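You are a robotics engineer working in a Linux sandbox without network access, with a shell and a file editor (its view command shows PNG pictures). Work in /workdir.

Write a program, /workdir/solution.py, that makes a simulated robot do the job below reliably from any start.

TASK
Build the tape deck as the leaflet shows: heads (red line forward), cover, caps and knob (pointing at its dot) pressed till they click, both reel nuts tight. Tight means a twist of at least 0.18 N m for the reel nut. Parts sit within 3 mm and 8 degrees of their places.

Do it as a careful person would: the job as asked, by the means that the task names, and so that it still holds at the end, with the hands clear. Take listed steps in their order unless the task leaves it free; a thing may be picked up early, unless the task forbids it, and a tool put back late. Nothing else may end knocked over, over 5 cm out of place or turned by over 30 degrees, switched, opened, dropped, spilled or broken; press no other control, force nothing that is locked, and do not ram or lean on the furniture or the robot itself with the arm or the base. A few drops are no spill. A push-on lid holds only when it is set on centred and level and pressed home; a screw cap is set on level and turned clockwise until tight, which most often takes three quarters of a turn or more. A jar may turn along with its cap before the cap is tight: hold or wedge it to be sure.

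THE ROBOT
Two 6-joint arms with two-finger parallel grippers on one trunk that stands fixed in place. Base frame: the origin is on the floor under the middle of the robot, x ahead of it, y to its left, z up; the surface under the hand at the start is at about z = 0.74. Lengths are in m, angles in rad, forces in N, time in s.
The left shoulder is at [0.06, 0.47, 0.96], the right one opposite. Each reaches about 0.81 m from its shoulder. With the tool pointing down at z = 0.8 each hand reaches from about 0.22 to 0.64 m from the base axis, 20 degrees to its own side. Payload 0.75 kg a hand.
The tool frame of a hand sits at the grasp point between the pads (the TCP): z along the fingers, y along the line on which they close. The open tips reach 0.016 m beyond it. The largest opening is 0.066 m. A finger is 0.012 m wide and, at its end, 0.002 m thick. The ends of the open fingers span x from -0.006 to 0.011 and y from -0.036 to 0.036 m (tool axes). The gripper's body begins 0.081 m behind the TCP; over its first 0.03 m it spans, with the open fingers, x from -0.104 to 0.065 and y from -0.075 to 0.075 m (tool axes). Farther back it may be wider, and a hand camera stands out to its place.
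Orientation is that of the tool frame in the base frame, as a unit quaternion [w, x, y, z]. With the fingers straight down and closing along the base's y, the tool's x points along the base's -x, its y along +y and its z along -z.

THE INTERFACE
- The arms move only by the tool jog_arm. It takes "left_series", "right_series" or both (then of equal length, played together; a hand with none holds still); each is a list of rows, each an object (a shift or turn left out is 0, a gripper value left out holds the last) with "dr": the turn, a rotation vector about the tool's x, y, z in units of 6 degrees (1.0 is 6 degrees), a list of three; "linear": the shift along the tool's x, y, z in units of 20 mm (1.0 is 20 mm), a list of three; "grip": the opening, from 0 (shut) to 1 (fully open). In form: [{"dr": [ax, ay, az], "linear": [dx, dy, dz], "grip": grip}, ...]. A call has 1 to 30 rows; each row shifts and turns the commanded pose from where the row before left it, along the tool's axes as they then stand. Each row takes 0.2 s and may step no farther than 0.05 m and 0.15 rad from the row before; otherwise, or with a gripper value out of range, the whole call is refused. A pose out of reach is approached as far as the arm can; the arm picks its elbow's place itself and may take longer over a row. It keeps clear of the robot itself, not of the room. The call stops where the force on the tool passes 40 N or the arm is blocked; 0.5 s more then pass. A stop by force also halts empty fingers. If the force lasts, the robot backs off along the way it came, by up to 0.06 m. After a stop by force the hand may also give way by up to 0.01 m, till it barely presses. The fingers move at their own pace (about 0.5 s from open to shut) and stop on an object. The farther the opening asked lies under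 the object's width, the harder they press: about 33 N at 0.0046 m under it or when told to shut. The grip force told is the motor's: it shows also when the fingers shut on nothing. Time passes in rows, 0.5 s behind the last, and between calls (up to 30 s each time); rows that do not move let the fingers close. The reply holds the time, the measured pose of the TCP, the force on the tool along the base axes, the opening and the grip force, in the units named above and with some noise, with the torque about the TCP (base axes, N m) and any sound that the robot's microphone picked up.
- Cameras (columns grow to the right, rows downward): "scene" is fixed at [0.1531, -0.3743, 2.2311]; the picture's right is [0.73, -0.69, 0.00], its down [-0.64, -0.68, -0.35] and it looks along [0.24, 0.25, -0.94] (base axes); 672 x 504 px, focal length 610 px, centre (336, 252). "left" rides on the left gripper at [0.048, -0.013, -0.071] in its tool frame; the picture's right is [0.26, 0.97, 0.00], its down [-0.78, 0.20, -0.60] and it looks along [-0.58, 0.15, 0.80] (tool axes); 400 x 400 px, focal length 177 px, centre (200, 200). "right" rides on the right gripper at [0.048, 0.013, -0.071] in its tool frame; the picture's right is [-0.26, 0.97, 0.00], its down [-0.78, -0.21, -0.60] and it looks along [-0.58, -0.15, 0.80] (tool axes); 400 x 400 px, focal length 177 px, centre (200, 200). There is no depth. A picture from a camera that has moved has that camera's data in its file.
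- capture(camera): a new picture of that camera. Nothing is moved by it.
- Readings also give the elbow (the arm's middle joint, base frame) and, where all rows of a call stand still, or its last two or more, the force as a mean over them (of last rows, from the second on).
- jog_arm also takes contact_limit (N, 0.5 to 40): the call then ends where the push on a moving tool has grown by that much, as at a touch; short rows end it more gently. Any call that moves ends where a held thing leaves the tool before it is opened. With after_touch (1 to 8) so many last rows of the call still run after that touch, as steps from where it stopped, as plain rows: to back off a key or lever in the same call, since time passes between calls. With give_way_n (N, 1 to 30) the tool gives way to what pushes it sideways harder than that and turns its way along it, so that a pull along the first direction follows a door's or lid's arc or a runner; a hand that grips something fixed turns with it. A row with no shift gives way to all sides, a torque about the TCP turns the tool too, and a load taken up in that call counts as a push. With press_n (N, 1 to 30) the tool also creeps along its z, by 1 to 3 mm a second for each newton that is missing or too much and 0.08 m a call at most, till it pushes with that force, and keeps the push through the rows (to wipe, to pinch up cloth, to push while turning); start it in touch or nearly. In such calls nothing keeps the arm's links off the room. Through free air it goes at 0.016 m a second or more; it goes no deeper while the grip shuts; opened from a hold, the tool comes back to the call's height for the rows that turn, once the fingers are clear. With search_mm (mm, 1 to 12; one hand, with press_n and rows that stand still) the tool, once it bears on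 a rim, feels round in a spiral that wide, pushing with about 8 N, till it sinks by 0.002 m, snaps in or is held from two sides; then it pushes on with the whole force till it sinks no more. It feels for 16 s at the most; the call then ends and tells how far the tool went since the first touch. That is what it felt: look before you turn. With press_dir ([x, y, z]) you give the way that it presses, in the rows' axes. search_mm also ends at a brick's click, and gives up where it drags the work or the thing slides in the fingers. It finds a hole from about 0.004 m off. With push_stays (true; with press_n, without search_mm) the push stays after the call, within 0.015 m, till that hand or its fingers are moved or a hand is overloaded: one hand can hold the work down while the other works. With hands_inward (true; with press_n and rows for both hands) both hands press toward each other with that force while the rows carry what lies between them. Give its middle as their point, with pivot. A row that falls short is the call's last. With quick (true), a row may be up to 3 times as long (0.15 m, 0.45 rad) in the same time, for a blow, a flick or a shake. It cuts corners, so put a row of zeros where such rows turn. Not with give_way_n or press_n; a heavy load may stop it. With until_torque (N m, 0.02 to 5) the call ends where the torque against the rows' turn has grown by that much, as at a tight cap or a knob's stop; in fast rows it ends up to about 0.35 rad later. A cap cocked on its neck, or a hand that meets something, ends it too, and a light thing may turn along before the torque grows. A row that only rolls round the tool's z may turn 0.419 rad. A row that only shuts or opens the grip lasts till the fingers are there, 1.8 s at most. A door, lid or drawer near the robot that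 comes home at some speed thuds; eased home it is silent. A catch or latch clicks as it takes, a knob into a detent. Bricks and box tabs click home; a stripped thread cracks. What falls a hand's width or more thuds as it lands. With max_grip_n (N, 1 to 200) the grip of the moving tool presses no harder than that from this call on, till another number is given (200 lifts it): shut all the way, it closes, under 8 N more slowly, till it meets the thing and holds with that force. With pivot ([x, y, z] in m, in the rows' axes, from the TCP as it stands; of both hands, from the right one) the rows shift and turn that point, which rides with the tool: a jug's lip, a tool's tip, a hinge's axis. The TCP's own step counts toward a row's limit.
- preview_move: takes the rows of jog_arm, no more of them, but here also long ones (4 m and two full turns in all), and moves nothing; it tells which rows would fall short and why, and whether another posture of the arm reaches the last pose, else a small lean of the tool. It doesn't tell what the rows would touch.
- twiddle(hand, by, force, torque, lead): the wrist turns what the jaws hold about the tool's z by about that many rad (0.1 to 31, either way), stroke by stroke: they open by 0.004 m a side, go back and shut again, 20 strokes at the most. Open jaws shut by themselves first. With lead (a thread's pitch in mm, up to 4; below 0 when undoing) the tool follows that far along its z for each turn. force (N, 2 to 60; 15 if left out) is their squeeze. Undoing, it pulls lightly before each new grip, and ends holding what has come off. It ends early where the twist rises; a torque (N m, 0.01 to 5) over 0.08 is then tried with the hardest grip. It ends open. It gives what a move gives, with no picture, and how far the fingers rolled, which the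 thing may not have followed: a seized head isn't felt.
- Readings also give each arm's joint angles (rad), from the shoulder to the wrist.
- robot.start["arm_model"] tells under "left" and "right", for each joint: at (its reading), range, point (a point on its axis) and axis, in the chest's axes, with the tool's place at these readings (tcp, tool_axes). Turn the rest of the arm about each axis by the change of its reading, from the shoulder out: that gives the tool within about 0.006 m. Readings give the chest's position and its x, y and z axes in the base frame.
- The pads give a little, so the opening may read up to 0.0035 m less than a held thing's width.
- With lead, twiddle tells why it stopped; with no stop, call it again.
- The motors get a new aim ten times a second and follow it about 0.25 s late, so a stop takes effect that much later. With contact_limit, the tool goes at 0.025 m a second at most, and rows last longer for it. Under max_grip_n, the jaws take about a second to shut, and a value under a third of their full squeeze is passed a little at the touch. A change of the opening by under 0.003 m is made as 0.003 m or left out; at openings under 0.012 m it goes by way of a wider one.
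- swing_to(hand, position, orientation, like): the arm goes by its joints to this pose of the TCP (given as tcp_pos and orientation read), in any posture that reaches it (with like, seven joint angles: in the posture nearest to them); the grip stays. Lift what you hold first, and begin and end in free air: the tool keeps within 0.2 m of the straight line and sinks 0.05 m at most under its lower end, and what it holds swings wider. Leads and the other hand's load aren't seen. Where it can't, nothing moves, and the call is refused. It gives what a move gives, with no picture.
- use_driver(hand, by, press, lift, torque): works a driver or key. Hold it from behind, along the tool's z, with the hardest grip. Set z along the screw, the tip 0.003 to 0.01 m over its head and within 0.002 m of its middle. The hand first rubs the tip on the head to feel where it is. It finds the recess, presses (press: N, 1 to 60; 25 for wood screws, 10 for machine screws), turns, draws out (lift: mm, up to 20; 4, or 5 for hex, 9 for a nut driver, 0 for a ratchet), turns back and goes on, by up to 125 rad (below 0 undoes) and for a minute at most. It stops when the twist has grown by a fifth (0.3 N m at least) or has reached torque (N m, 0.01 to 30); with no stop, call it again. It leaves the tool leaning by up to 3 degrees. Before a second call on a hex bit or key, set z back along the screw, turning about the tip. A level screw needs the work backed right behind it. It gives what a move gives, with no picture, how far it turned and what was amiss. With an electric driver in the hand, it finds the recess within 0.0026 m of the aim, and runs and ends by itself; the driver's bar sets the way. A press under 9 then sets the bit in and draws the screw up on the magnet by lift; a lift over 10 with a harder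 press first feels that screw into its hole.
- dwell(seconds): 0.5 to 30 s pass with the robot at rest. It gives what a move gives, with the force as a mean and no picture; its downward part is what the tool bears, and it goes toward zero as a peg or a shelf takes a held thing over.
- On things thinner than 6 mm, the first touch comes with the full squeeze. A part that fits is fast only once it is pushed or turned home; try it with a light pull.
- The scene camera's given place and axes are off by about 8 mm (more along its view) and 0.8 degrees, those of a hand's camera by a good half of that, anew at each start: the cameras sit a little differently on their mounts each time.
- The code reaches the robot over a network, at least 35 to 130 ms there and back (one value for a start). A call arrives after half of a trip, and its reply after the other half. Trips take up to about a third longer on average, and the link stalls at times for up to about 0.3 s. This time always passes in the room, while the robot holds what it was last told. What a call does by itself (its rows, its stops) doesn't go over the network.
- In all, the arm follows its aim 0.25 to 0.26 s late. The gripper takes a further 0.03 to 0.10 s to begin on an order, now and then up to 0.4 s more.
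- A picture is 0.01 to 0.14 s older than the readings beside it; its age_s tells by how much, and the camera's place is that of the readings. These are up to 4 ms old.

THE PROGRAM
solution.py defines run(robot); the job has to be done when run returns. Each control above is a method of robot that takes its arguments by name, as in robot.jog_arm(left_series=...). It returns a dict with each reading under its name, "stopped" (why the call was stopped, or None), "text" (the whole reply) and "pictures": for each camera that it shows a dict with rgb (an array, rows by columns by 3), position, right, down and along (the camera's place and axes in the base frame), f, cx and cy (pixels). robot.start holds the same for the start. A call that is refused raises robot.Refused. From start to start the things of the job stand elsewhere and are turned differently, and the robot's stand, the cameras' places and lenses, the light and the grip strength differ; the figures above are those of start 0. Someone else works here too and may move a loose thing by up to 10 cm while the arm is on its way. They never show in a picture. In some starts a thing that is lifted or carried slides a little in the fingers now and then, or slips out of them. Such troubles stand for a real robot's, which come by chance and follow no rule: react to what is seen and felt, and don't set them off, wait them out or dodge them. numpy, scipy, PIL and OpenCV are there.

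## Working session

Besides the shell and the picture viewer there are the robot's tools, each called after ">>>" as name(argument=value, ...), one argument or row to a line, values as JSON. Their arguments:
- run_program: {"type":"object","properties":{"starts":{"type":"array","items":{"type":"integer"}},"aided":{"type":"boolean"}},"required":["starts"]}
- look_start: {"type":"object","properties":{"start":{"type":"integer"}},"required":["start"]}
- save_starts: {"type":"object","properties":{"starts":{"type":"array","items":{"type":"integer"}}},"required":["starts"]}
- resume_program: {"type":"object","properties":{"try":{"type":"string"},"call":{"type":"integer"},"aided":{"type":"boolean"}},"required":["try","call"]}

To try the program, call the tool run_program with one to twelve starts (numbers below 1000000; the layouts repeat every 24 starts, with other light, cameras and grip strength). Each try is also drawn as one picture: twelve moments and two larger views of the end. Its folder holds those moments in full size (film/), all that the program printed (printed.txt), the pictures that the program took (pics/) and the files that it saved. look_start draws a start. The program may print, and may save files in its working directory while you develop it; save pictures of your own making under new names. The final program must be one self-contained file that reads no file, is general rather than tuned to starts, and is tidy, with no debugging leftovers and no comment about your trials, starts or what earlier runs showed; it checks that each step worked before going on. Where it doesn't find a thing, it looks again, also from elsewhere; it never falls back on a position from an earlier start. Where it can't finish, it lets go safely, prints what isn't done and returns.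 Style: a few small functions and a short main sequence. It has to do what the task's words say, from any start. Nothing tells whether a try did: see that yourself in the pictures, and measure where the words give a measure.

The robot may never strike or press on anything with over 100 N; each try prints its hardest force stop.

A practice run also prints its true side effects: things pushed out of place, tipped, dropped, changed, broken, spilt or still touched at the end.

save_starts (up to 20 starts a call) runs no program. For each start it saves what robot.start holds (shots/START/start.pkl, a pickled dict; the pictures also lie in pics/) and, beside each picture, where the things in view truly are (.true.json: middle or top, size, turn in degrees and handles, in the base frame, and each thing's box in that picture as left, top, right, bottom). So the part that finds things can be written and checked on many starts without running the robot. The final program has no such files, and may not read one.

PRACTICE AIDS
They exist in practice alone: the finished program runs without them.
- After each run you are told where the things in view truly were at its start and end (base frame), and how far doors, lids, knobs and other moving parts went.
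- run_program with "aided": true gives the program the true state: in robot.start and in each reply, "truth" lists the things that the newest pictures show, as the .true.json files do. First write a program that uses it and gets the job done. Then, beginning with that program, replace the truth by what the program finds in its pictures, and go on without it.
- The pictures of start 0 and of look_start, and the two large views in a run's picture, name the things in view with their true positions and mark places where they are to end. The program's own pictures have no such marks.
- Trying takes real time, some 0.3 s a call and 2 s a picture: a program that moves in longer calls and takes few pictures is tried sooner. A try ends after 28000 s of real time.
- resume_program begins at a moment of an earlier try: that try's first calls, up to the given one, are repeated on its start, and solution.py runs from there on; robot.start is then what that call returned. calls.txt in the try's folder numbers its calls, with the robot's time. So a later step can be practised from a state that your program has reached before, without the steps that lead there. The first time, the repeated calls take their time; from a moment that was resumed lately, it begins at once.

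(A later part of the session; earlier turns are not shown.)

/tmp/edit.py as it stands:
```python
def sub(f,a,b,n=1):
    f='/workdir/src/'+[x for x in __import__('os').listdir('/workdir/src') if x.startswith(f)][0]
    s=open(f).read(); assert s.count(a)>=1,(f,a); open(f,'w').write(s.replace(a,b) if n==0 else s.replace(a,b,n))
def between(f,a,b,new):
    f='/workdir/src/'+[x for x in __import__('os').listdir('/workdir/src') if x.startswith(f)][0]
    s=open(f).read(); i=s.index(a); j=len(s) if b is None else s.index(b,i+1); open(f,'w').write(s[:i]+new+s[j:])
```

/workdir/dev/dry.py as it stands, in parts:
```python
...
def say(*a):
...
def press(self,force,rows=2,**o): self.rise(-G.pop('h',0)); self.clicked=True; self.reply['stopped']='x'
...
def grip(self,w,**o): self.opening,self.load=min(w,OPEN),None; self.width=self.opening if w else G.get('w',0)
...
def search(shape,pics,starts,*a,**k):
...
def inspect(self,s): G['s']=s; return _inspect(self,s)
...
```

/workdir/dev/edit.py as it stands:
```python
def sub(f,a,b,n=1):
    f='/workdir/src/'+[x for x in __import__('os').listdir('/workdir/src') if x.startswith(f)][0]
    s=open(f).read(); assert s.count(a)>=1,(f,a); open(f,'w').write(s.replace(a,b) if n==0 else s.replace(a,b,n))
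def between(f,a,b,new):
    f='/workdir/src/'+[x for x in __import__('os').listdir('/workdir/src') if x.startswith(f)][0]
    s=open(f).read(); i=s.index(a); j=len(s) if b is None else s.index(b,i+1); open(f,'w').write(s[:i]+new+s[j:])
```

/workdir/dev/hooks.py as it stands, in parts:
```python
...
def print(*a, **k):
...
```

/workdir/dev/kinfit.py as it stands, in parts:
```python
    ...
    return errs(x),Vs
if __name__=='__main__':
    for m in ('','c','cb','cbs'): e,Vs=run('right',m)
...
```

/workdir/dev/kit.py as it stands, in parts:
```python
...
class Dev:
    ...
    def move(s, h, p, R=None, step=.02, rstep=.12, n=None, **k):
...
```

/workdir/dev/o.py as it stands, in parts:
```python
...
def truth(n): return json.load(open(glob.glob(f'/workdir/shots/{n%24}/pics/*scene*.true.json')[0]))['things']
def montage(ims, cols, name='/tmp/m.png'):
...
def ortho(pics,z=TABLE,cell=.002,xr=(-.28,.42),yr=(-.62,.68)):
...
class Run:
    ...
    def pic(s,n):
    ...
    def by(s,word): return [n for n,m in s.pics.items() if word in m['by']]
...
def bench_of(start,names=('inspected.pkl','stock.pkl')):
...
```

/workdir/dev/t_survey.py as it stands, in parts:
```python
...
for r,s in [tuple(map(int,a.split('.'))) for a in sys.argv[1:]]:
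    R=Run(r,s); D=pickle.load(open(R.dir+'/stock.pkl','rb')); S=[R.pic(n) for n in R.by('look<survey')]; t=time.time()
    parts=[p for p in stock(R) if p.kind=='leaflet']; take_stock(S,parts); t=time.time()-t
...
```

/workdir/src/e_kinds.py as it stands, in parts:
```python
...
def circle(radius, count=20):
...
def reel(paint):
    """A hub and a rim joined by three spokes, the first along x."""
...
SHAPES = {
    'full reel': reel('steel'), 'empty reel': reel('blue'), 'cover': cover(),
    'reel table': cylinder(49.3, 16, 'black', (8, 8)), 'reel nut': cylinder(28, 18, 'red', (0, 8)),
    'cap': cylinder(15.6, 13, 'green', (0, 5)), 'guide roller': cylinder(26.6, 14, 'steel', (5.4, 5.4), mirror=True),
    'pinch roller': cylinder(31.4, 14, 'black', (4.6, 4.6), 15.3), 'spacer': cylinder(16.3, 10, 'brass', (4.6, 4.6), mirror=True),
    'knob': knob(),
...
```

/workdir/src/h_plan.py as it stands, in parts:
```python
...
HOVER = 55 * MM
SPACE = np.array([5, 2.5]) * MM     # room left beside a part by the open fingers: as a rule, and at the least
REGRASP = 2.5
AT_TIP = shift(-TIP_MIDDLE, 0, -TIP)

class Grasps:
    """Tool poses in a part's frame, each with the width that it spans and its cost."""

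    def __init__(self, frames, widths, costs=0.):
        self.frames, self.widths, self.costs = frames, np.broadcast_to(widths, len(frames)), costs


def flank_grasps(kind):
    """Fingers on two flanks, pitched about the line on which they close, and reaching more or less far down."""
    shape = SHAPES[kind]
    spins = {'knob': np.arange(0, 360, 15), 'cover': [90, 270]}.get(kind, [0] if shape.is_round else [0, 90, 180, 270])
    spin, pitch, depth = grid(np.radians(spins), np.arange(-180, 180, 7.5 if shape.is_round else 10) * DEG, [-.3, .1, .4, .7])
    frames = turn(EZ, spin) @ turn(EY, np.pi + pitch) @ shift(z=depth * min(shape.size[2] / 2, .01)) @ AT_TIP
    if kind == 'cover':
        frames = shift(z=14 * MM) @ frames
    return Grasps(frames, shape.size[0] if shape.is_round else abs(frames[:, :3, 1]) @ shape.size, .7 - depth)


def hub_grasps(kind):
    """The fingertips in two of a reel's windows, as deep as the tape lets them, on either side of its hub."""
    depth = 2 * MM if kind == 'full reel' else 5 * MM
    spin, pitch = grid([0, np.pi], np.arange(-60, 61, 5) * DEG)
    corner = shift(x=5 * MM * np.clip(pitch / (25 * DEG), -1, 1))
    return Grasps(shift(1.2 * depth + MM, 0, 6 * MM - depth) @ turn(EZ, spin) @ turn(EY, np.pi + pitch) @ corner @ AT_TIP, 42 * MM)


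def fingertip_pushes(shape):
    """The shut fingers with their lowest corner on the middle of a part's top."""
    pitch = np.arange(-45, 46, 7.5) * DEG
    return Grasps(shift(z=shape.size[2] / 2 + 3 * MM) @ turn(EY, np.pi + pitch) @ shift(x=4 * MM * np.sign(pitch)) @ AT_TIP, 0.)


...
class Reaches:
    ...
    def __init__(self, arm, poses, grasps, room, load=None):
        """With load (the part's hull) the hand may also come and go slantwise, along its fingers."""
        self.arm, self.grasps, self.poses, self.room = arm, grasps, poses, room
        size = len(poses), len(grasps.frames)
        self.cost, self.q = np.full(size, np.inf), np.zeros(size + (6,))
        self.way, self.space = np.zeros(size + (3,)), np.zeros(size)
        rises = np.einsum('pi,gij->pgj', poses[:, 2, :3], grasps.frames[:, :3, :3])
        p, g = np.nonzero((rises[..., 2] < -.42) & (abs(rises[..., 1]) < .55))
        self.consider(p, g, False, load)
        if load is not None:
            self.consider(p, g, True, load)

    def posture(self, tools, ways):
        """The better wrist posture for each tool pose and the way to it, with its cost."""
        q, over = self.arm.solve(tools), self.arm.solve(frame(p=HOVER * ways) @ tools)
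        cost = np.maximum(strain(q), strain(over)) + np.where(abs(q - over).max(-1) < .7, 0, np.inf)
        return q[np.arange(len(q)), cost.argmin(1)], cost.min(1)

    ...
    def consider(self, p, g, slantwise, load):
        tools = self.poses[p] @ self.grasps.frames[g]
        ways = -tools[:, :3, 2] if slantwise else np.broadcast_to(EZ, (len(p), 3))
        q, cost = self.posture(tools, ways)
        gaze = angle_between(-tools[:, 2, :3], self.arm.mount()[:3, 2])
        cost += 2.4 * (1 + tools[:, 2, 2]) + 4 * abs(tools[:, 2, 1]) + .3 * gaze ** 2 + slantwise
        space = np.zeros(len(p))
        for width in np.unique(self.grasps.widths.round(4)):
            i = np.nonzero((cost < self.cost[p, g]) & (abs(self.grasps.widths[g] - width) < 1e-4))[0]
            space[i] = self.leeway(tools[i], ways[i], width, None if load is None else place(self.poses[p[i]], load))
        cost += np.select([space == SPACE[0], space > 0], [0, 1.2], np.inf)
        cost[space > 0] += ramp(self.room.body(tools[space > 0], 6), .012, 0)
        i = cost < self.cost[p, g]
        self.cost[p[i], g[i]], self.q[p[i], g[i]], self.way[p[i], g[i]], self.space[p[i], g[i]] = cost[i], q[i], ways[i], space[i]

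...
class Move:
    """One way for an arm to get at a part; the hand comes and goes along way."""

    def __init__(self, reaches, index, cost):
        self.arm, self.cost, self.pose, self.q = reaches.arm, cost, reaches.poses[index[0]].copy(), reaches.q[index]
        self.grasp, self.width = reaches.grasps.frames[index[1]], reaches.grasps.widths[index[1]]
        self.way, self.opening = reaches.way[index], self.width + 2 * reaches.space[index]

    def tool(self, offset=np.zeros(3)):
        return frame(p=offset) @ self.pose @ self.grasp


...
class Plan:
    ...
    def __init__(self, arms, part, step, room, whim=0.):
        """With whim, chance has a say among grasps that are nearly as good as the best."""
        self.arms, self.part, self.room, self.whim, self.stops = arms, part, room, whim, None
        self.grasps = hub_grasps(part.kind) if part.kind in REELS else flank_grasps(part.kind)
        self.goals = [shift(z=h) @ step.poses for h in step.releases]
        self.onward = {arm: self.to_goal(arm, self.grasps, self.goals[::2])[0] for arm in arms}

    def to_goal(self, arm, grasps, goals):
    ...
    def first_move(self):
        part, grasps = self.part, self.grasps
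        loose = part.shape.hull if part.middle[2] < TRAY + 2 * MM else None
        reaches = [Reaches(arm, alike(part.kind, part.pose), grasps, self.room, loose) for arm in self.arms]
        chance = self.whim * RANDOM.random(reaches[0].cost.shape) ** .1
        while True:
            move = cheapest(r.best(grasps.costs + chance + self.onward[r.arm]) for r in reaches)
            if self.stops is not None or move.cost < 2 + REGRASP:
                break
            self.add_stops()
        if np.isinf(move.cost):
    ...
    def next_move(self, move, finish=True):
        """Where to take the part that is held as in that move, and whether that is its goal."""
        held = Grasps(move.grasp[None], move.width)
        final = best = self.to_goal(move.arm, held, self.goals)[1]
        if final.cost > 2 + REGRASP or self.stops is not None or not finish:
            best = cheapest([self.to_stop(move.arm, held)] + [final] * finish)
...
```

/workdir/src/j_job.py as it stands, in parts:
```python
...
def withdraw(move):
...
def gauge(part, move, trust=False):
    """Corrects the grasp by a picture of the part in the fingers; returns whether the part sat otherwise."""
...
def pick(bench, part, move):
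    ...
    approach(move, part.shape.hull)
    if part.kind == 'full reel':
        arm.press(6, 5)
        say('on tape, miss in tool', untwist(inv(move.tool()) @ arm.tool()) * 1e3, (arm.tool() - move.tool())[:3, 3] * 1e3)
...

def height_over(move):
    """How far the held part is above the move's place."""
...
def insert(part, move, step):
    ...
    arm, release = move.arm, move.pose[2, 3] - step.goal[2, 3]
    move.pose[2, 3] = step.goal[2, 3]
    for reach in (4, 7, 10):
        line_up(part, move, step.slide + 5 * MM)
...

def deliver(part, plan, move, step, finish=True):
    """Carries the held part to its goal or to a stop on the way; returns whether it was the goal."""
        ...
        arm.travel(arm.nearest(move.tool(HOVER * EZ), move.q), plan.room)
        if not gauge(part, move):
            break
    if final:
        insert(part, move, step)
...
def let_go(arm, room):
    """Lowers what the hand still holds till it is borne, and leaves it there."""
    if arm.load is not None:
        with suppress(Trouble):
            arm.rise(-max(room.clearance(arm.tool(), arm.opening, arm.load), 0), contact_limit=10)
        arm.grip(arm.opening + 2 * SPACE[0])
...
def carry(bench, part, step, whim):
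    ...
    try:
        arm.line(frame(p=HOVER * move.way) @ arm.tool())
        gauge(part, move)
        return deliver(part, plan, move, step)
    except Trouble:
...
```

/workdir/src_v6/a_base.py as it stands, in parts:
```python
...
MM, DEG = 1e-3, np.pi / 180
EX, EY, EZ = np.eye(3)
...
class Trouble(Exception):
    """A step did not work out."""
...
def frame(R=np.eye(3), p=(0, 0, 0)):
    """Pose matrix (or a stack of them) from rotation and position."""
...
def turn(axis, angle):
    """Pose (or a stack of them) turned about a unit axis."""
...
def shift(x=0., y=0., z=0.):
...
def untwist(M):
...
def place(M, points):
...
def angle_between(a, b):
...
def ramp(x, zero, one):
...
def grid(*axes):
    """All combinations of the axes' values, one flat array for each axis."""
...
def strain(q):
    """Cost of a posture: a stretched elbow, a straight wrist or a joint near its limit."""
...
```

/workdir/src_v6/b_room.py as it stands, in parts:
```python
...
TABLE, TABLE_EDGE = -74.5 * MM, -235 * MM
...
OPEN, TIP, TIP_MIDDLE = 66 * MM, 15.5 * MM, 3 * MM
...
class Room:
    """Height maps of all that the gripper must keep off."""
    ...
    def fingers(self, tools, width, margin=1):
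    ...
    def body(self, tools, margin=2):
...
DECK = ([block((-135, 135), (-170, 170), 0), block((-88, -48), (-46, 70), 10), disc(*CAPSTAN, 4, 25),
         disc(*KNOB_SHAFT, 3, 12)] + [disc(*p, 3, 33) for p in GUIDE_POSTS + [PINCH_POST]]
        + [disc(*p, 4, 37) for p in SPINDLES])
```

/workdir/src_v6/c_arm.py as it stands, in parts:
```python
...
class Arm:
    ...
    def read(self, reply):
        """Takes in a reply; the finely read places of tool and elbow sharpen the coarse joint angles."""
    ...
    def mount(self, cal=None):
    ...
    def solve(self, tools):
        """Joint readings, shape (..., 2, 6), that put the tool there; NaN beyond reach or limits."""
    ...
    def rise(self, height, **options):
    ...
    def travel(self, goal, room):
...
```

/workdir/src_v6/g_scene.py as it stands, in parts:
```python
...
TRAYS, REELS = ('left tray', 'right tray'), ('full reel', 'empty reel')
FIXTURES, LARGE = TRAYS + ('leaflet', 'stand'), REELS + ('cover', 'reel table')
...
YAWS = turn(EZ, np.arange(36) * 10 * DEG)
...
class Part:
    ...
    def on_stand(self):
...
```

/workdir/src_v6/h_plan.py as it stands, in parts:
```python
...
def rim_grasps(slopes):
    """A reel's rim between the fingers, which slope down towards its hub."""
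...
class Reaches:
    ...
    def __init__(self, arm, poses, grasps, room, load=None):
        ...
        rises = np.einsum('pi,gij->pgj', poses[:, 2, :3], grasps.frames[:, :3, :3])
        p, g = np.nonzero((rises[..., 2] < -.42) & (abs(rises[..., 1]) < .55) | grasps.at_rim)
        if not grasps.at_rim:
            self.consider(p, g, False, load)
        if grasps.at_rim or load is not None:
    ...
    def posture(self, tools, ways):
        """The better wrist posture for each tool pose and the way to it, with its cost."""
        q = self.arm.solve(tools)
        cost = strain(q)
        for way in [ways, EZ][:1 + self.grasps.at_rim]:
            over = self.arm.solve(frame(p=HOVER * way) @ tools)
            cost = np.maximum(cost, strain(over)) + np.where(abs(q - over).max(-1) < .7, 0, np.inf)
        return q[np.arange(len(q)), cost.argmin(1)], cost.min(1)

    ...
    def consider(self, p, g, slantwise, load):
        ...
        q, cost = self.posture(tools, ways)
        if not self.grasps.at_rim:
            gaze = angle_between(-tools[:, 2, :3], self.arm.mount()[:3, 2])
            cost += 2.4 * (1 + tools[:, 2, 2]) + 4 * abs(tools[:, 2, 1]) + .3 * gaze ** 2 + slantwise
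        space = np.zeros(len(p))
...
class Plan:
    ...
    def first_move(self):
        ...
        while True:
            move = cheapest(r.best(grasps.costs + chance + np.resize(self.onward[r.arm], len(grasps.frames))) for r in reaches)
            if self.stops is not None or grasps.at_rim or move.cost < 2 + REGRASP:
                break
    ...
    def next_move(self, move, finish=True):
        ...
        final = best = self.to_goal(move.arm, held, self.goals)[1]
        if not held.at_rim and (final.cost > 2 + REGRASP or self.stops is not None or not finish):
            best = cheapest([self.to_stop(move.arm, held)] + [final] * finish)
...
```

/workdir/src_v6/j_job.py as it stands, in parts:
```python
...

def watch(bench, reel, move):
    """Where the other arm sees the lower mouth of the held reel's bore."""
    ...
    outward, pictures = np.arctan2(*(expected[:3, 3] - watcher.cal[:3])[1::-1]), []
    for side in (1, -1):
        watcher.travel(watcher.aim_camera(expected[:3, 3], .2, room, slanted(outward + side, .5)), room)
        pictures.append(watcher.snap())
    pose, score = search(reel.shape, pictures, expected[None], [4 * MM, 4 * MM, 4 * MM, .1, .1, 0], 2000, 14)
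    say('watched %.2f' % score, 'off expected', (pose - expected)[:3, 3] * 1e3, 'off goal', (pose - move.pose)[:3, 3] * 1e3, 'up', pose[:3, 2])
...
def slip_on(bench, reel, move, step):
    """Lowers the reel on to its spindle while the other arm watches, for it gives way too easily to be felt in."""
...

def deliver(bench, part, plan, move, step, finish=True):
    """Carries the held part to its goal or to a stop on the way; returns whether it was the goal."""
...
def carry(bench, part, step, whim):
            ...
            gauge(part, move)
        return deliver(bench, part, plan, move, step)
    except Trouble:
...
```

```bash
cd /workdir && for s in 61 62 63 70 71; do echo == $s; sed -n '/===== 16/,$p' runs/024_start$s/dev.txt | grep -v "turned\|identify\|at grasp\|TROUBLE\|inspected\|next\|lined\|hover" | cut -c1-130 | head -22; done
```

```text
== 61
  33    67 ===== 16 full reel
  41    84 move left tool z [ 0.48 -0.6  -0.64] x [ 0.4  -0.5   0.77] way [0. 0. 1.] cost 2.0
  52    99 on tape, miss in tool [ 0.95 -0.83  2.39  3.18 12.   -6.27] [ 2.17 -1.4  -0.81]
  53   102 gripped 0.0 of 42.0 miss in tool [ 4.39 -0.43  2.82  4.13 21.48 -1.13]
  55   104 PRINT The full reel: the fingers did not close on it properly.
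  62   113 move left tool z [ 0.71 -0.03 -0.71] x [ 0.71 -0.03  0.71] way [0. 0. 1.] cost 2.7
  72   133 on tape, miss in tool [ 2.13  0.22  3.25 -0.34 14.52  0.08] [ 3.79 -0.38 -0.79]
  73   135 gripped 40.0 of 42.0 miss in tool [ 2.19  0.39  3.2   0.83 19.56 -6.22]
  75   137 gauge 0.64 was 0.33 shift [ 0.54 -0.01  2.27] turn [0.   0.52 0.  ]  w 40.0
  77   139 gauge 0.40 was 0.21 shift [ 0.17 -0.03  2.49] turn [0.   0.28 0.  ]  w 40.0
  81   150 searched False [-1.21  0.47  0.53] sank
  89   168 examined full reel [ 0.51 -0.8   0.    0.    0.   16.25] score 0.89
== 62
  38    80 ===== 16 full reel
  44    90 move left tool z [ 0.   -0.09 -1.  ] x [ 0.06 -0.99  0.09] way [0. 0. 1.] cost 0.2
  54   108 on tape, miss in tool [-0.65 -0.07  0.72 -0.75  1.83 -2.71] [ 0.04  0.59 -0.77]
  55   111 gripped 40.300000000000004 of 42.0 miss in tool [-3.22 -1.43  0.43 -2.58 -0.48 -4.89]
  57   112 gauge 0.68 was 0.59 shift [-0.05  0.09  0.42] turn [0.   0.78 0.  ]  w 40.3
  59   114 gauge 0.53 was 0.42 shift [0.58 0.05 0.7 ] turn [ 0.   -0.28  0.  ]  w 40.3
  62   123 searched False [0.65 0.56 0.83] sank
  69   135 examined full reel [  0.64  -0.38  -0.72   0.     0.   -14.47] score 0.77
== 63
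  34    71 ===== 16 full reel
  40    81 move left tool z [ 0.25 -0.34 -0.91] x [ 0.54 -0.73  0.42] way [0. 0. 1.] cost 0.5
  49    94 on tape, miss in tool [ 1.29 -1.17  1.    7.1  10.69 -5.81] [ 1.88 -0.6  -0.36]
  50    96 gripped 40.0 of 42.0 miss in tool [ 1.53 -0.25  1.08  3.98 10.42 -6.24]
  52    97 gauge 0.87 was 0.43 shift [1.36 0.05 1.  ] turn [0.   0.74 0.  ]  w 40.0
  54   100 gauge 0.62 was 0.27 shift [1.5  0.01 1.58] turn [ 0.   -0.39  0.  ]  w 40.0
  61   114 searched False [ 0.16  0.61 12.49] sank
  62   117 pressed False [ 0.28  0.62 12.44]
  69   127 examined full reel [-0.05 -0.43 -0.05  0.    0.    2.82] score 0.71
== 70
  37    63 ===== 16 full reel
  43    77 move left tool z [ 0.69 -0.14 -0.71] x [ 0.69 -0.14  0.71] way [0. 0. 1.] cost 1.8
  51    89 on tape, miss in tool [ 1.62 -0.34  1.12  2.38  9.67  1.02] [ 1.96 -0.03  0.35]
  52    92 gripped 0.0 of 42.0 miss in tool [ 5.1  -0.77  1.15 -1.22 17.59  3.07]
  54    94 PRINT The full reel: the fingers did not close on it properly.
  61   105 move left tool z [ 0.69 -0.14 -0.71] x [ 0.69 -0.14  0.71] way [0. 0. 1.] cost 2.9
  72   121 on tape, miss in tool [ 2.59 -1.14  2.67 -4.62 24.04 -5.29] [ 3.87  0.42 -0.06]
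  73   124 gripped 0.0 of 42.0 miss in tool [  6.11  -3.11   2.21  -2.63  29.18 -10.45]
  75   126 PRINT The full reel: the fingers did not close on it properly.
  82   137 move left tool z [ 0.7  -0.13 -0.71] x [ 0.7  -0.13  0.71] way [0. 0. 1.] cost 3.3
  93   154 on tape, miss in tool [ 2.74 -2.37  2.26 -0.67 18.62 -1.26] [3.9  1.71 0.34]
  94   156 gripped 0.0 of 42.0 miss in tool [ 5.96 -2.45  2.32 -2.31 27.05 -1.31]
  96   159 PRINT The full reel: the fingers did not close on it properly.
 103   170 move left tool z [ 0.69 -0.15 -0.71] x [ 0.69 -0.15  0.71] way [0. 0. 1.] cost 5.1
 114   187 on tape, miss in tool [ 0.95  0.04  0.42  0.12  4.28 -1.55] [ 0.94 -0.24  0.38]
 115   189 gripped 0.0 of 42.0 miss in tool [ 5.62 -5.73  1.56  7.26 15.96 -5.94]
 117   191 PRINT The full reel: the fingers did not close on it properly.
 119   195 Traceback (most recent call last):
  File "solution.py", line 1766, in run
    do_step(bench, step)
    ~~~~~~~^^^^^^^^^^^^^
  File "solution.py", line 1672, in do_step
== 71
  36    71 ===== 16 full reel
  45    89 move left tool z [ 0.66  0.24 -0.71] x [0.66 0.24 0.71] way [0. 0. 1.] cost 1.4
  57   112 on tape, miss in tool [ 0.77  1.49  0.88 -1.61  5.11 -1.69] [ 1.6  -1.01 -0.08]
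  58   115 gripped 40.0 of 42.0 miss in tool [ 1.45  1.92  1.67 -1.29  5.3  -4.14]
  60   116 gauge 0.68 was 0.25 shift [ 1.23 -0.03  2.83] turn [0.   0.49 0.  ]  w 40.0
  62   118 gauge 0.45 was 0.25 shift [ 0.92 -0.01  2.55] turn [0.   0.05 0.  ]  w 40.0
  69   146 searched False [ 0.18 -1.76 21.57] None
  71   147 gauge 0.60 was 0.00 shift [ 3.18 -0.01  3.08] turn [ 0.   11.49  0.  ] SLID w 40.0
  78   165 searched False [ 0.73 -1.62 11.95] sank
  79   168 pressed False [ 0.91 -1.88 11.93]
  87   185 examined full reel [ 0.11 -0.18  0.54  0.    0.   26.74] score 0.92
```

```bash
cd /workdir && awk '$1>=574 && $1<=577' runs/022_start66/jog.txt | cut -c1-250; for s in 61 62 63 65 67 68 70 71; do n=$(sed -n '/===== 16/,$p' runs/022_start$s/dev.txt | grep gripped | head -1 | awk '{print $1}'); awk -v n=$n '$1>=n && $1<=n+2' runs/022_start$s/jog.txt | sed 's/.*tip/tip/; s/| .*//' | tr '\n' ' ' | sed 's/T \[[^]]*\]//g' | cut -c1-260; echo; done; grep -l "slipped\|SLID" runs/02[1-4]*/dev.txt | while read f; do echo $f $(grep -c "PRINT.*slipped" $f) $(grep -c SLID $f) $(grep -c gripped $f); done; python3 - <<'E'
exec(open('/workdir/dev/o.py').read())
for n in range(24):
    try: T=truth(n)
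    except Exception as e: print(n,'none'); continue
    d={}
    for t in T:
        if t['name'] in('full reel','reel table','empty reel'): m=np.array(t['middle'][:2]); d.setdefault(t['name'],[]).append(round(min(norm(m-[.06,.47]),norm(m-[.06,-.47])),3))
    print(n,{k:list(map(float,v)) for k,v in d.items()})
E
```

```text
574 1271.4 l follow 5   q [  -93   950  1415 -1306  1256   693] tip [103.78 325.35 -34.29] w 28.9 F [-2.4, 0.5, 0.4] T [0.06, -0.01, -0.01] G 0.0 | left joints allow a turn about the tool's z of: [2.269, -3.665]
575 1272.6 l grip 1   q [  -93   951  1415 -1325  1265   693] tip [104.9  323.6  -30.97] w 15.6 F [-2.6, 2.7, 6.4] T [-0.5, 0.08, -0.04] G 33.4 | left joints allow a turn about the tool's z of: [2.269, -3.665]
576 1274.2 l follow 4   q [ -102   835  1444 -1274  1291   597] tip [100.95 321.02  16.24] w 11.3 F [2.9, -0.5, -2.7] T [0.08, -0.03, 0.06] G 33.1 | left joints allow a turn about the tool's z of: [2.443, -3.665]
tip [165.46 331.73 -31.6 ] w 12.7 F [-2.7, 3.1, 4.5]  G 33.3  tip [161.47 333.15  11.39] w 11.2 F [2.7, -1.3, -2.7]  G 32.9  tip [ 42.5  128.86  89.58] w 11.2 F [-1.6, 0.8, 0.0]  G 33.2  

tip [ 93.55 367.98 -32.77] w 16.1 F [-0.6, 2.2, 6.1]  G 32.4  tip [ 90.64 363.75  14.72] w 11.5 F [2.7, 1.3, -4.2]  G 32.5  tip [ 62.37 133.68  87.38] w 11.5 F [0.1, -0.4, -1.3]  G 33.1  

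tip [113.47 319.26 -31.65] w 13.1 F [-2.9, 2.5, 4.2]  G 33.2  tip [109.22 318.11  13.35] w 11.5 F [3.4, 0.1, -2.4]  G 32.9  tip [ 62.05 130.96  83.72] w 11.5 F [-2.8, 1.4, 0.2]  G 33.8  

tip [101.26 336.59 -29.51] w 12.9 F [0.0, 2.0, 2.7]  G 32.9  tip [ 98.22 335.34  13.47] w 11.5 F [2.0, 0.2, -3.4]  G 33.3  tip [ 49.86 131.55  88.06] w 11.5 F [0.6, -0.9, -0.8]  G 33.0  

tip [123.13 326.78 -30.21] w 12.4 F [-3.3, 3.2, 4.6]  G 32.3  tip [121.51 327.3   11.24] w 11.4 F [2.5, -1.7, -3.3]  G 31.6  

tip [114.39 304.78 -32.58] w 14.8 F [-3.8, 1.6, 5.6]  G 33.5  tip [111.53 311.01   5.94] w 10.9 F [2.3, -1.5, -3.9]  G 33.3  

tip [ 96.46 319.78 -31.77] w 15.1 F [-3.7, 3.2, 6.7]  G 33.1  tip [ 90.74 315.92   9.98] w 11.5 F [3.4, -0.4, -3.9]  G 33.0  tip [ 46.64 131.87  86.22] w 11.5 F [-3.3, 1.9, 0.5]  G 33.0  

tip [ 76.29 325.98 -32.75] w 13.0 F [-2.7, 1.1, 5.1]  G 30.8  tip [ 73.79 324.33  14.7 ] w 10.5 F [2.4, 0.3, -3.6]  G 31.0  tip [ 41.56 129.71  84.65] w 10.5 F [-3.5, 1.6, 0.3]  G 30.7  

runs/021_start48/dev.txt 0 2 33
runs/021_start53/dev.txt 0 1 31
runs/021_start54/dev.txt 0 2 27
runs/022_start61/dev.txt 0 1 6
runs/022_start63/dev.txt 2 0 8
runs/022_start65/dev.txt 7 3 14
runs/022_start66/dev.txt 1 0 3
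runs/022_start68/dev.txt 1 0 4
runs/022_start71/dev.txt 0 1 13
runs/023_start61/dev.txt 1 1 5
runs/023_start62/dev.txt 1 1 4
runs/023_start71/dev.txt 1 0 3
runs/024_start71/dev.txt 0 1 2Traceback (most recent call last):
  File "<stdin>", line 7, in <module>
KeyError: 'middle'
```

```bash
cd /workdir && cat > /tmp/e.py <<'E'
exec(open('/workdir/dev/edit.py').read())
between('h_plan','class Grasps:','def flank_grasps','''class Grasps:
    """Tool poses in a part's frame, each with the width that it spans and its cost; at a rim they come from the side."""

    def __init__(self, frames, widths, costs=0., at_rim=False):
        self.frames, self.widths, self.costs, self.at_rim = frames, np.broadcast_to(widths, len(frames)), costs, at_rim


''')
sub('h_plan','np.arange(-60, 61, 5) * DEG)\n    corner','np.arange(-50, 51, 5) * DEG)\n    corner')
sub('h_plan','def fingertip_pushes','''def rim_grasps():
    """A reel's rim between the fingers, best at a spoke; they slope down towards the hub to keep the hand off the table."""
    spin, slope, side = grid(np.arange(-60, 60, 5) * DEG, np.radians([25, 29, 33, 38]), [np.pi / 2, -np.pi / 2])
    width = 12 * MM * (1 + np.sin(slope)) / np.cos(slope)
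    frames = (turn(EZ, np.pi + spin) @ shift(-63.5 * MM, 0, -6 * MM) @ turn(EY, np.pi / 2 + slope)
              @ shift(-width / 2, 0, 12 * MM) @ turn(EZ, side) @ AT_TIP)
    return Grasps(frames, width, 3 * slope + ramp(abs(spin), 5 * DEG, 20 * DEG), True)


def rim_holds():
    """How the reel lies between the fingers once it is lifted, its far side drooping a little."""
    frames = shift(-42 * MM, 0, 2 * MM) @ turn(EY, 93 * DEG) @ turn(EZ, [np.pi / 2, -np.pi / 2]) @ AT_TIP
    return Grasps(frames, 12 * MM, at_rim=True)


def fingertip_pushes''')
sub('h_plan','''(abs(rises[..., 1]) < .55))
        self.consider(p, g, False, load)
        if load is not None:''','''(abs(rises[..., 1]) < .55) | grasps.at_rim)
        self.consider(p, g, grasps.at_rim, load)
        if load is not None:''')
between('h_plan','        q, over = self.arm.solve(tools), self','        return q[np.arange(len(q))','''        q = self.arm.solve(tools)
        cost = strain(q)
        for way in [ways, EZ][:1 + self.grasps.at_rim]:
            over = self.arm.solve(frame(p=HOVER * way) @ tools)
            cost = np.maximum(cost, strain(over)) + np.where(abs(q - over).max(-1) < .7, 0, np.inf)
''')
sub('h_plan','''        gaze = angle_between(-tools[:, 2, :3], self.arm.mount()[:3, 2])
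        cost += 2.4''','''        if not self.grasps.at_rim:
            gaze = angle_between(-tools[:, 2, :3], self.arm.mount()[:3, 2])
            cost += 2.4''')
sub('h_plan','''"""One way for an arm to get at a part; the hand comes and goes along way."""''','''"""One way for an arm to get at a part; the empty hand comes and goes along way."""''')
sub('h_plan','''reaches.space[index]
''','''reaches.space[index]
        self.at_rim = reaches.grasps.at_rim
''')
sub('h_plan','''        self.grasps = hub_grasps(part.kind) if part.kind in REELS else flank_grasps(part.kind)
        self.goals = [shift(z=h) @ step.poses for h in step.releases]''','''        self.grasps = hub_grasps(part.kind) if part.kind in REELS else flank_grasps(part.kind)
        self.goals = [shift(z=h) @ step.poses for h in step.releases]
        if part.kind == 'full reel' and part.on_stand():
            self.grasps, self.goals = rim_holds(), [shift(z=h * MM) @ step.poses for h in (11, 12, 13)]''')
sub('h_plan','''        part, grasps = self.part, self.grasps
''','''        part, grasps = self.part, rim_grasps() if self.grasps.at_rim else self.grasps
''')
sub('h_plan','''self.onward[r.arm]) for r in reaches)
            if self.stops is not None or move.cost''','''np.resize(self.onward[r.arm], len(grasps.frames))) for r in reaches)
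            if self.stops is not None or grasps.at_rim or move.cost''')
sub('h_plan','''Grasps(move.grasp[None], move.width)''','''Grasps(move.grasp[None], move.width, at_rim=move.at_rim)''')
sub('h_plan','''if final.cost > 2 + REGRASP or self.stops is not None or not finish:''','''if not held.at_rim and (final.cost > 2 + REGRASP or self.stops is not None or not finish):''')
between('j_job','''    if part.kind == 'full reel':
        arm.press(6''','''def height_over''','''    if part.kind == 'full reel' and not move.at_rim:
        arm.press(4, 4)
    arm.grip(0)
    say('gripped', '%.1f of %.1f' % (arm.width * 1e3, move.width * 1e3), 'miss in tool', untwist(inv(move.tool()) @ arm.tool()) * 1e3)
    inside, width = inv(move.grasp), move.width
    inside[[0, 2], 3] = place(inv(arm.tool()), part.middle)[[0, 2]]
    if move.at_rim:
        holds = rim_holds()
        inside, width = inv(holds.frames[np.argmax(holds.frames[:, 2, 1] * move.grasp[2, 1])]), holds.widths[0]
    if not width - 5.5 * MM < arm.width < move.width + 4 * MM:
        withdraw(move)
        raise Trouble('the fingers did not close on it properly')
    move.grasp, move.width = inv(inside), width
    arm.opening, arm.load = width, place(inside, part.shape.hull)


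''')
old=open('/workdir/src_v6/j_job.py').read()
sub('j_job','def deliver(part,',old[old.index('def watch('):old.index('def deliver(')]+'def deliver(bench, part,')
sub('j_job','''return deliver(part,''','''return deliver(bench, part,''')
sub('j_job','''    deliver(part,''','''    deliver(bench, part,''')
sub('j_job','''        if not gauge(part, move):
            break
    if final:''','''        if move.at_rim or not gauge(part, move):
            break
    if move.at_rim:
        slip_on(bench, part, move, step)
    elif final:''')
sub('j_job','''HOVER * move.way) @ arm.tool())
        gauge(part, move)''','''HOVER * (EZ if move.at_rim else move.way)) @ arm.tool())
        if not move.at_rim:
            gauge(part, move)''')
sub('j_job','''        if arm.load is not None:
            with suppress(Trouble):
                arm.rise(.02)''','''        if arm.load is not None and not move.at_rim:
            with suppress(Trouble):
                arm.rise(.02)''')
sub('j_job','''    for side in (1, -1):
        watcher.travel(''','''    watcher.grip(OPEN)
    for side in (1, -1):
        watcher.travel(''')
sub('j_job','''    pose, score = search(reel.shape, pictures, expected[None], [4 * MM, 4 * MM, 4 * MM, .1, .1, 0], 2000, 14)''','''    pose, score = search(reel.shape, pictures, expected @ YAWS[:12], [4 * MM, 4 * MM, 4 * MM, .1, .1, .1], 3000, 14)''')
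E
python3 /tmp/e.py; cat dev/dry.py; export OMP_NUM_THREADS=1; cat > /tmp/a.py <<'E'
exec(open('/workdir/dev/o.py').read())
room=Room(DECK)
for s,q,w in ((71,[-472,1062,1260,-2155,1031,-2335],10.5),(71,[-472,1059,1256,-2162,1037,-2337],20.3),(68,[-712,1181,970,-2396,730,-2160],20.7),(68,[-713,1184,973,-2393,722,-2154],9.9)):
    a=bench_of(s).arms[0]; T=a.tool(np.array(q)*1e-3); print(room.fingers(T,w*MM,0)*1e3,room.fingers(T,w*MM,1)*1e3,room.body(T)*1e3,T[:3,2],T[:3,1])
for s in (61,62,63,65,67,68,70,71):
    R=Run(22,s)
    for m in [m for m in R.meta if m.get('watched')=='full reel'][:2]:
        ps=[R.pic(n) for n in m['views']]
        pose,score=search(SHAPES['full reel'],ps,m['pose']@YAWS[:12],[4*MM,4*MM,4*MM,.1,.1,.1],3000,14); print(s,'%.2f'%score,(pose-m['pose'])[:3,3]*1e3,pose[:3,2],m['pose'][:3,2])
E
python3 /tmp/a.py
```

```text
"""Dry run: perfect vision and motion. dry.py [-v] starts..."""
exec(open('/workdir/dev/o.py').read())
import traceback
V='-v' in sys.argv; G={}; log=[]
def say(*a):
    if V: print(*a)
    if a[0]=='move': log.append(' %s%d%s[%.0f]'%(a[1][0],np.degrees(np.arccos(-a[3][2])),'/' if a[7][2]<.99 else '',float(a[8].split()[1])))
    if a[0]=='next': log.append('>%d%s'%(np.degrees(np.arccos(-a[6][2])),'' if a[1] else '_'))
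    if a[0]=='stroke': log.append(' %s%s'%(a[1][0],a[2][6:]))
    if a[0]=='TROUBLE': log.append(' !!'+str(a[1]))
def follow(self,path,**o):
    path=np.array(path)
    if len(path) and abs(np.diff(np.r_[[self.q],path],axis=0)).max()>.6: log.append(' JUMP(%s)'%sys._getframe(2).f_code.co_name)
    self.q=path[-1].copy(); self.reply=dict(self.reply,stopped=None)
    if 'until_torque' in o: G['n']=G.get('n',0)+1; self.reply['stopped']='x' if G['n']%5 in(4,0) else None
    return self.reply
Arm.follow=follow
def settle(self,goal,**k): self.q=self.nearest(goal); return True
Arm.settle=settle
def press(self,force,rows=2,**o): self.rise(-G.pop('h',0)); self.clicked=True; self.reply['stopped']='x'
Arm.press=press
def grip(self,w,**o): self.opening,self.load=min(w,OPEN),None; self.width=self.opening if w else G.get('w',0)
Arm.grip=grip
class Pic:
    n=0
    def from_hand(s): return s
Arm.snap=lambda self:Pic()
def search(shape,pics,starts,*a,**k):
    M=starts[0].copy()
    if len(starts)==12 and shape is SHAPES['reel nut']: M[2,3]=.037
    return M,1.
def agreement(*a): return [1.]
_approach,_line_up,_inspect=approach,line_up,Bench.inspect
def approach(move,hull): G['w']=.012 if move.lift is not move.way else move.width; _approach(move,hull)
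def line_up(part,move,h): G['h']=h-.002; _line_up(part,move,h)
def inspect(self,s): G['s']=s; return _inspect(self,s)
Bench.inspect=inspect
def identify(kind,*a): return Part(kind,G['s'].pose,1.)
_print=print
def print(*a):
    if V or 'view is left' in str(a[0]): _print(*a)
for s in [int(a) for a in sys.argv[1:] if a[0]!='-']:
    b=bench_of(s); log.clear(); t=time.time()
    for step in STEPS:
        log.append(' | '+step.kind[:4])
        if not any(p.kind==step.kind and not p.fitted for p in b.parts): log.append(' MISSING'); continue
        try: p=bring(b,step,0); secure(b,p,step); p.fitted=True
        except Trouble as e:
            log.append(' !!FAIL '+str(e))
            if V: traceback.print_exc()
            p=min([p for p in b.parts if p.kind==step.kind and not p.fitted],key=lambda p:norm(p.middle-step.goal[:3,3])); log.append(' at %s'%np.int32(p.middle*1e3)); p.pose=step.goal; p.fitted=True
            for a in b.arms: a.grip(OPEN); a.q=np.r_[0,-.75,1.9,0,1,0]
    _print(s,'%.0fs'%(time.time()-t),''.join(log),flush=True)
1.8315807987809123 1.8187062213602008 30.398407956321414 [ 0.256 -0.966 -0.035] [ 0.01  -0.033  0.999]
1.4625729676001689 1.4625729676001689 34.39773731449021 [ 0.257 -0.966 -0.021] [ 0.007 -0.02   1.   ]
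-1.9276563514466216 -1.9276563514466216 36.318596049301 [ 0.419 -0.907 -0.033] [ 0.014 -0.03   0.999]
-1.0483912091077443 -1.0483912091077443 32.24157740847668 [ 0.42  -0.906 -0.046] [ 0.015 -0.044  0.999]
61 0.90 [-0.021 -0.13   0.145] [ 0.011 -0.018  1.   ] [ 0.013 -0.015  1.   ]
61 0.89 [-0.082 -0.102  0.094] [-0.    -0.028  1.   ] [ 0.009 -0.022  1.   ]
62 0.88 [-0.22   0.027 -0.256] [ 0.    -0.051  0.999] [ 0.005 -0.043  0.999]
62 0.87 [-0.042 -0.427  0.018] [-0.011 -0.059  0.998] [-0.012 -0.039  0.999]
63 0.92 [0.06  0.02  0.228] [-0.011  0.003  1.   ] [-0.021  0.002  1.   ]
63 0.92 [-0.058  0.115  0.135] [-0.018  0.01   1.   ] [-0.023  0.011  1.   ]
65 0.91 [-0.125 -0.075  0.02 ] [ 0.009 -0.027  1.   ] [ 0.012 -0.025  1.   ]
65 0.83 [-0.062 -0.099 -0.036] [ 0.005 -0.028  1.   ] [ 0.006 -0.026  1.   ]
67 0.93 [-0.151 -0.127 -0.087] [ 0.014 -0.009  1.   ] [ 0.018 -0.011  1.   ]
67 0.83 [ 0.046 -0.245 -0.089] [ 0.022 -0.006  1.   ] [0.021 0.002 1.   ]
68 0.90 [ 0.01  -0.072  0.148] [-0.018  0.015  1.   ] [-0.02   0.018  1.   ]
68 0.87 [-0.057  0.176 -0.305] [ 0.005 -0.035  0.999] [ 0.021 -0.039  0.999]
70 0.96 [-0.123 -0.286  0.463] [ 0.007 -0.04   0.999] [-0.002 -0.032  0.999]
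70 0.99 [-0.119 -0.204  0.868] [ 0.002 -0.041  0.999] [-0.02  -0.037  0.999]
71 0.95 [-0.037  0.134 -0.134] [-0.012  0.039  0.999] [-0.005  0.047  0.999]
71 0.83 [-0.104  0.141  0.161] [-0.014  0.024  1.   ] [-0.017  0.016  1.   ]
```

```bash
cd /workdir && cat > /tmp/e.py <<'E'
exec(open('/workdir/dev/edit.py').read())
sub('j_job','''    move.pose[2, 3] = step.goal[2, 3]
    for attempt in range(6):''','''    move.pose[2, 3], move.opening = step.goal[2, 3], move.width + 2 * SPACE[1]
    for attempt in range(6):''')
sub('h_plan','for h in (11, 12, 13)]','for h in (11.5, 12.5, 13.5)]')
E
python3 /tmp/e.py; sed -i 's/.012 if move.lift is not move.way else/.012 if move.at_rim else/' dev/dry.py && python3 - <<'E'
s=open('/workdir/dev/dry.py').read()
s=s.replace("def inspect(self,s):","_watch=watch\ndef watch(bench,reel,move): _watch(bench,reel,move); return place(move.arm.tool()@inv(move.grasp),-6*MM*EZ)\ndef inspect(self,s):")
open('/workdir/dev/dry.py','w').write(s)
E
export OMP_NUM_THREADS=1 OPENBLAS_NUM_THREADS=1; (python3 dev/dry.py 61 62 63 65 66 48 49 50 51 52 53 > /tmp/d1.txt 2>&1 &  python3 dev/dry.py 67 68 70 71 54 55 56 57 58 59 > /tmp/d2.txt 2>&1; wait); cat /tmp/d1.txt /tmp/d2.txt
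```

```text
61 21s  | eras r29[1]>29 | reco l49[3]>49 | play r40[3]>40 | cove l49[2]>49 | knob r7[0]>7 | spac r0[0]>0 | spac r37[3]>37 | spac !!FAIL no way to grasp the spacer at [ 56 382 -69] | guid r7[0]>7 | guid r7[0]>7 | pinc r7[0]>7 | cap r7[0]>7 | cap r7[0]>7 | cap r7[0]>7 | reel l45[3]>44 | reel r7[0]>7 | full l61/[2]>87 | empt r5[0]>4 | reel r7[0]>7 r120 | reel r7[0]>7 r120
62 33s  | eras r26[11]>40_ l39[5]>50_ r19[0]>19 | reco !!FAIL no way to grasp the record head at [175 312 -64] | play l19[5]>19_ r40[2]>49 | cove l10[0]>9 | knob l7[0]>7 | spac !!FAIL no way to grasp the spacer at [-47 285 -66] | spac !!FAIL no way to grasp the spacer at [194 109 -69] | spac l22[1]>22 | guid r15[6]>15_ l0[0]>0 | guid MISSING | pinc r7[0]>7 | cap r0[3]>0_ l0[0]>0 | cap r7[0]>7 | cap r7[0]>7 | reel l30[1]>29 | reel r7[0]>7 | full l65/[2]>87 | empt r4[0]>4 | reel r45[2]>44 l120 | reel r7[0]>7 r120
/workdir/dev/dry.py:7: RuntimeWarning: invalid value encountered in arccos
  if a[0]=='move': log.append(' %s%d%s[%.0f]'%(a[1][0],np.degrees(np.arccos(-a[3][2])),'/' if a[7][2]<.99 else '',float(a[8].split()[1])))
Traceback (most recent call last):
  File "/workdir/dev/dry.py", line 49, in <module>
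    try: p=bring(b,step,0); secure(b,p,step); p.fitted=True
           ~~~~~^^^^^^^^^^
  File "/workdir/src/j_job.py", line 383, in bring
    if carry(bench, part, step, whim):
       ~~~~~^^^^^^^^^^^^^^^^^^^^^^^^^
  File "/workdir/src/j_job.py", line 308, in carry
    say('move', arm.name, 'tool z', move.tool()[:3, 2], 'x', move.tool()[:3, 0], 'way', move.way, 'cost %.1f' % move.cost)
    ~~~^^^^^^^^^^^^^^^^^^^^^^^^^^^^^^^^^^^^^^^^^^^^^^^^^^^^^^^^^^^^^^^^^^^^^^^^^^^^^^^^^^^^^^^^^^^^^^^^^^^^^^^^^^^^^^^^^^^
  File "/workdir/dev/dry.py", line 7, in say
    if a[0]=='move': log.append(' %s%d%s[%.0f]'%(a[1][0],np.degrees(np.arccos(-a[3][2])),'/' if a[7][2]<.99 else '',float(a[8].split()[1])))
                                ~~~~~~~~~~~~~~~^~~~~~~~~~~~~~~~~~~~~~~~~~~~~~~~~~~~~~~~~~~~~~~~~~~~~~~~~~~~~~~~~~~~~~~~~~~~~~~~~~~~~~~~~~~~
ValueError: cannot convert float NaN to integer
67 33s  | eras r50[4]>40 | reco r40[4]>40 | play l0[20]>0_ l39[16]>50_ l9[11]>9_ r59[8]>59 | cove !!FAIL no way to grasp the cover at [-99 449 -56] | knob r25[1]>7 | spac l37[2]>37 | spac !!FAIL no way to grasp the spacer at [ -9 456 -69] | spac !!FAIL no way to grasp the spacer at [124 464 -69] | guid r7[0]>7 | guid r7[0]>7 | pinc r10[1]>22 | cap r7[0]>7 | cap r7[0]>7 | cap r7[0]>7 | reel r15[0]>15 | reel !!FAIL no way to grasp the reel table at [-105  609  -66] | full l61/[3]>87 | empt r5[0]>4 | reel r7[0]>7 r120 | reel r7[0]>7 r120
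68 33s  | eras l50[7]>50_ r29[1]>29 | reco l9[11]>10_ l30[7]>59_ r9[0]>9 | play l30[7]>59_ r9[0]>9 | cove !!FAIL no way to grasp the cover at [-100  537  -56] | knob r15[0]>15 | spac r22[1]>22 | spac l52[9]>52_ r0[0]>0 | spac l52[9]>52_ r0[0]>0 | guid !!FAIL no way to grasp the guide roller at [ 133 -211  -67] | guid r7[0]>7 | pinc r7[0]>7 | cap r7[0]>7 | cap r7[0]>7 | cap r7[0]>7 | reel !!FAIL no way to grasp the reel table at [  9 471 -66] | reel r15[1]>15 | full l65/[4]>87 | empt r4[0]>4 | reel r22[0]>22 r110 | reel r7[0]>7 r120
70 24s  | eras l29[1]>29 | reco l40[5]>50_ r29[1]>29 | play l10[5]>10_ r50[2]>40 | cove l40[2]>40 | knob l7[0]>7 | spac l15[1]>15 | spac r0[0]>0 | spac l15[3]>15_ r0[0]>0 | guid l44[3]>44 | guid r7[0]>7 | pinc r7[0]>7 | cap r45[3]>44 | cap r7[0]>7 | cap r7[0]>7 | reel l45[2]>44 | reel r29[1]>29 | full l65/[2]>87 | empt r34[1]>35 | reel r7[5]>7_ l44[2]>44 l50 | reel r30[1]>29 r90
71 29s  | eras !!FAIL no way to grasp the erase head at [ 14 221 -64] | reco l60[8]>29_ l40[1]>40 | play l49[4]>49 | cove l40[3]>40 | knob !!FAIL no way to grasp the knob at [-143  210  -61] | spac l15[1]>15 | spac r0[0]>0 | spac l22[4]>22_ r0[0]>0 | guid !!FAIL no way to grasp the guide roller at [ 132 -211  -67] | guid r0[1]>37 | pinc r7[0]>7 | cap r30[1]>29 | cap r7[0]>7 | cap r7[0]>7 | reel l45[2]>44 | reel r15[0]>15 | full l61/[2]>87 | empt r15[0]>15 | reel r45[2]>44 r60 | reel r15[0]>15 r120
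54 35s  | eras l20[8]>19_ r39[5]>50_ r9[0]>9 | reco l50[2]>40 | play l10[8]>10_ l39[5]>50_ r9[0]>9 | cove l40[1]>40 | knob l7[0]>7 | spac r7[0]>7 | spac r15[1]>15 | spac l45[9]>45_ r0[0]>0 | guid r7[0]>7 | guid r7[0]>7 | pinc r7[0]>7 | cap r7[0]>7 | cap r7[0]>7 | cap r7[0]>7 | reel l37[1]>37 | reel r7[0]>7 | full l57/[2]>87 | empt r5[0]>4 | reel r7[0]>7 r120 | reel r7[0]>7 r120
55 29s  | eras !!FAIL no way to grasp the erase head at [  6 291 -64] | reco l0[5]>0_ l50[2]>40 | play l40[7]>50_ r40[2]>49 | cove l19[2]>19 | knob l7[0]>7 | spac l0[0]>0 | spac l15[6]>15_ r0[0]>0 | spac l37[2]>37 | guid r30[1]>29 | guid r7[0]>7 | pinc r7[0]>7 | cap r29[1]>29 | cap r7[0]>7 | cap r7[0]>7 | reel l22[1]>22 | reel r15[0]>15 | full l57/[2]>87 | empt r10[0]>9 | reel r37[1]>37 l110 | reel r14[0]>15 r120
56 29s  | eras r19[1]>19 | reco l30[5]>59_ r9[0]>9 | play l30[5]>59_ r9[0]>9 | cove l50[2]>49 | knob l7[0]>7 | spac l15[1]>15 | spac l15[4]>15_ r0[0]>0 | spac l15[4]>15_ r0[0]>0 | guid r7[0]>7 | guid r15[3]>15 | pinc r7[0]>7 | cap r7[0]>7 | cap r7[0]>7 | cap r7[0]>7 | reel l45[2]>44 | reel r7[0]>7 | full l65/[2]>87 | empt r5[0]>4 | reel r22[0]>22 r120 | reel r7[0]>7 r120
57 36s  | eras l19[10]>19_ r9[6]>9_ l30[3]>59 | reco l30[8]>59_ r9[0]>9 | play l30[10]>60_ r40[2]>49 | cove l40[2]>40 | knob l7[0]>7 | spac l15[1]>15 | spac l22[5]>22_ r0[0]>0 | spac l22[5]>22_ r0[0]>0 | guid r7[0]>7 | guid r7[0]>7 | pinc r7[0]>7 | cap r7[0]>7 | cap r7[0]>7 | cap r7[0]>7 | reel l44[2]>44 | reel r7[0]>7 | full l65/[2]>87 | empt r4[0]>4 | reel r22[0]>22 r120 | reel r7[0]>7 r120
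58 36s  | eras l29[6]>29_ r39[2]>50 | reco l9[10]>9_ l60[7]>29_ r9[0]>9 | play l19[9]>19_ r30[4]>59 | cove l50[2]>49 | knob l22[0]>22 | spac l45[3]>44 | spac r22[1]>22 | spac l22[5]>22_ r0[0]>0 | guid r7[0]>7 | guid r7[0]>7 | pinc r7[0]>7 | cap r7[0]>7 | cap r7[0]>7 | cap r7[0]>7 | reel l44[2]>44 | reel r15[0]>15 | full l61/[3]>87 | empt r5[0]>4 | reel r22[0]>22 r120 | reel r7[0]>7 r120
59 43s  | eras !!FAIL no way to grasp the erase head at [ 27 208 -64] | reco l40[6]>50_ r9[0]>9 | play l40[11]>50_ r0[5]>0_ r50[2]>40 | cove !!FAIL no way to grasp the cover at [-21 554 -56] | knob l45[6]>45_ r22[1]>22 | spac r7[0]>7 | spac l45[6]>44_ r0[0]>0 | spac l44[6]>44_ r0[0]>0 | guid !!FAIL no way to grasp the guide roller at [ 160 -240  -67] | guid r22[1]>22 | pinc !!FAIL no way to grasp the pinch roller at [  13 -407  -67] | cap r7[0]>7 | cap r7[0]>7 | cap r7[0]>7 | reel !!FAIL no way to grasp the reel table at [103 535 -66] | reel r29[1]>29 | full l57/[4]>87 | empt r4[0]>4 | reel r22[0]>22 r120 | reel r7[0]>7 r120
```

```bash
cd /workdir && sed -i 's/np.degrees(np.arccos(-a\[3\]\[2\]))/np.degrees(np.arccos(min(1,-a[3][2])))/; s/np.degrees(np.arccos(-a\[6\]\[2\]))/np.degrees(np.arccos(min(1,-a[6][2])))/' dev/dry.py; export OMP_NUM_THREADS=1 OPENBLAS_NUM_THREADS=1; (python3 dev/dry.py 63 65 66 48 49 > /tmp/d1.txt 2>&1 &  python3 dev/dry.py 50 51 52 53 > /tmp/d2.txt 2>&1; wait); cat /tmp/d1.txt /tmp/d2.txt | python3 -c "
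import sys
for l in sys.stdin: print(l.split()[0], [x.strip() for x in l.split('|') if '!!' in x or 'MISS' in x or 'JUMP' in x])"
cat > dev/top.py <<'E'
exec(open('/workdir/dev/o.py').read())
def top(s,run=None,cell=.0017,xr=(-.24,.26),yr=(-.5,.62)):
    run=run or (22 if s>=60 else 20); R=Run(run,s); b=bench_of(s)
    ps=[R.pic(n) for n in R.by('look<survey')]
    im=np.ascontiguousarray(ortho(ps,TABLE+.008,cell,xr,yr)); px=lambda P:np.int32(np.c_[(yr[1]-P[:,1])/cell,(xr[1]-P[:,0])/cell])
    for p in b.parts:
        cv2.polylines(im,[cv2.convexHull(px(place(p.pose,p.shape.hull)))],True,(0,255,255) if p.kind not in FIXTURES else (255,255,0))
    cv2.polylines(im,[cv2.convexHull(px(DECK[0]))],True,(255,0,255))
    for a in b.arms:
        for r in (.6,.7): cv2.polylines(im,[px(a.cal[:3]+circle(r,90))],True,(0,255,0))
    cv2.putText(im,str(s),(3,15),0,.6,(255,255,255),2); return im
if __name__=='__main__': montage([top(int(s)) for s in sys.argv[1:]],2)
E
python3 dev/top.py 61 62 67 68 71 59 55 49
```

```text
63 ['knob !!FAIL no way to grasp the knob at [-91 184 -60]']
65 ['play !!FAIL no way to grasp the play head at [ 18 298 -64]', 'guid !!FAIL no way to grasp the guide roller at [166 -36 -67]']
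66 ['eras !!FAIL no way to grasp the erase head at [ 148 -154  -60]', 'spac MISSING', 'guid !!FAIL no way to grasp the guide roller at [288  64 -56]', 'reel !!FAIL no way to grasp the reel nut at [  12 -424  -58]']
48 []
49 ['reco !!FAIL no way to grasp the record head at [115 393 -64]', 'cove !!FAIL no way to grasp the cover at [-158  513  -56]', 'reel !!FAIL no way to grasp the reel table at [-10 515 -66]']
50 ['spac MISSING']
51 ['guid !!FAIL no way to grasp the guide roller at [173 -95 -67]']
52 []
53 []
```

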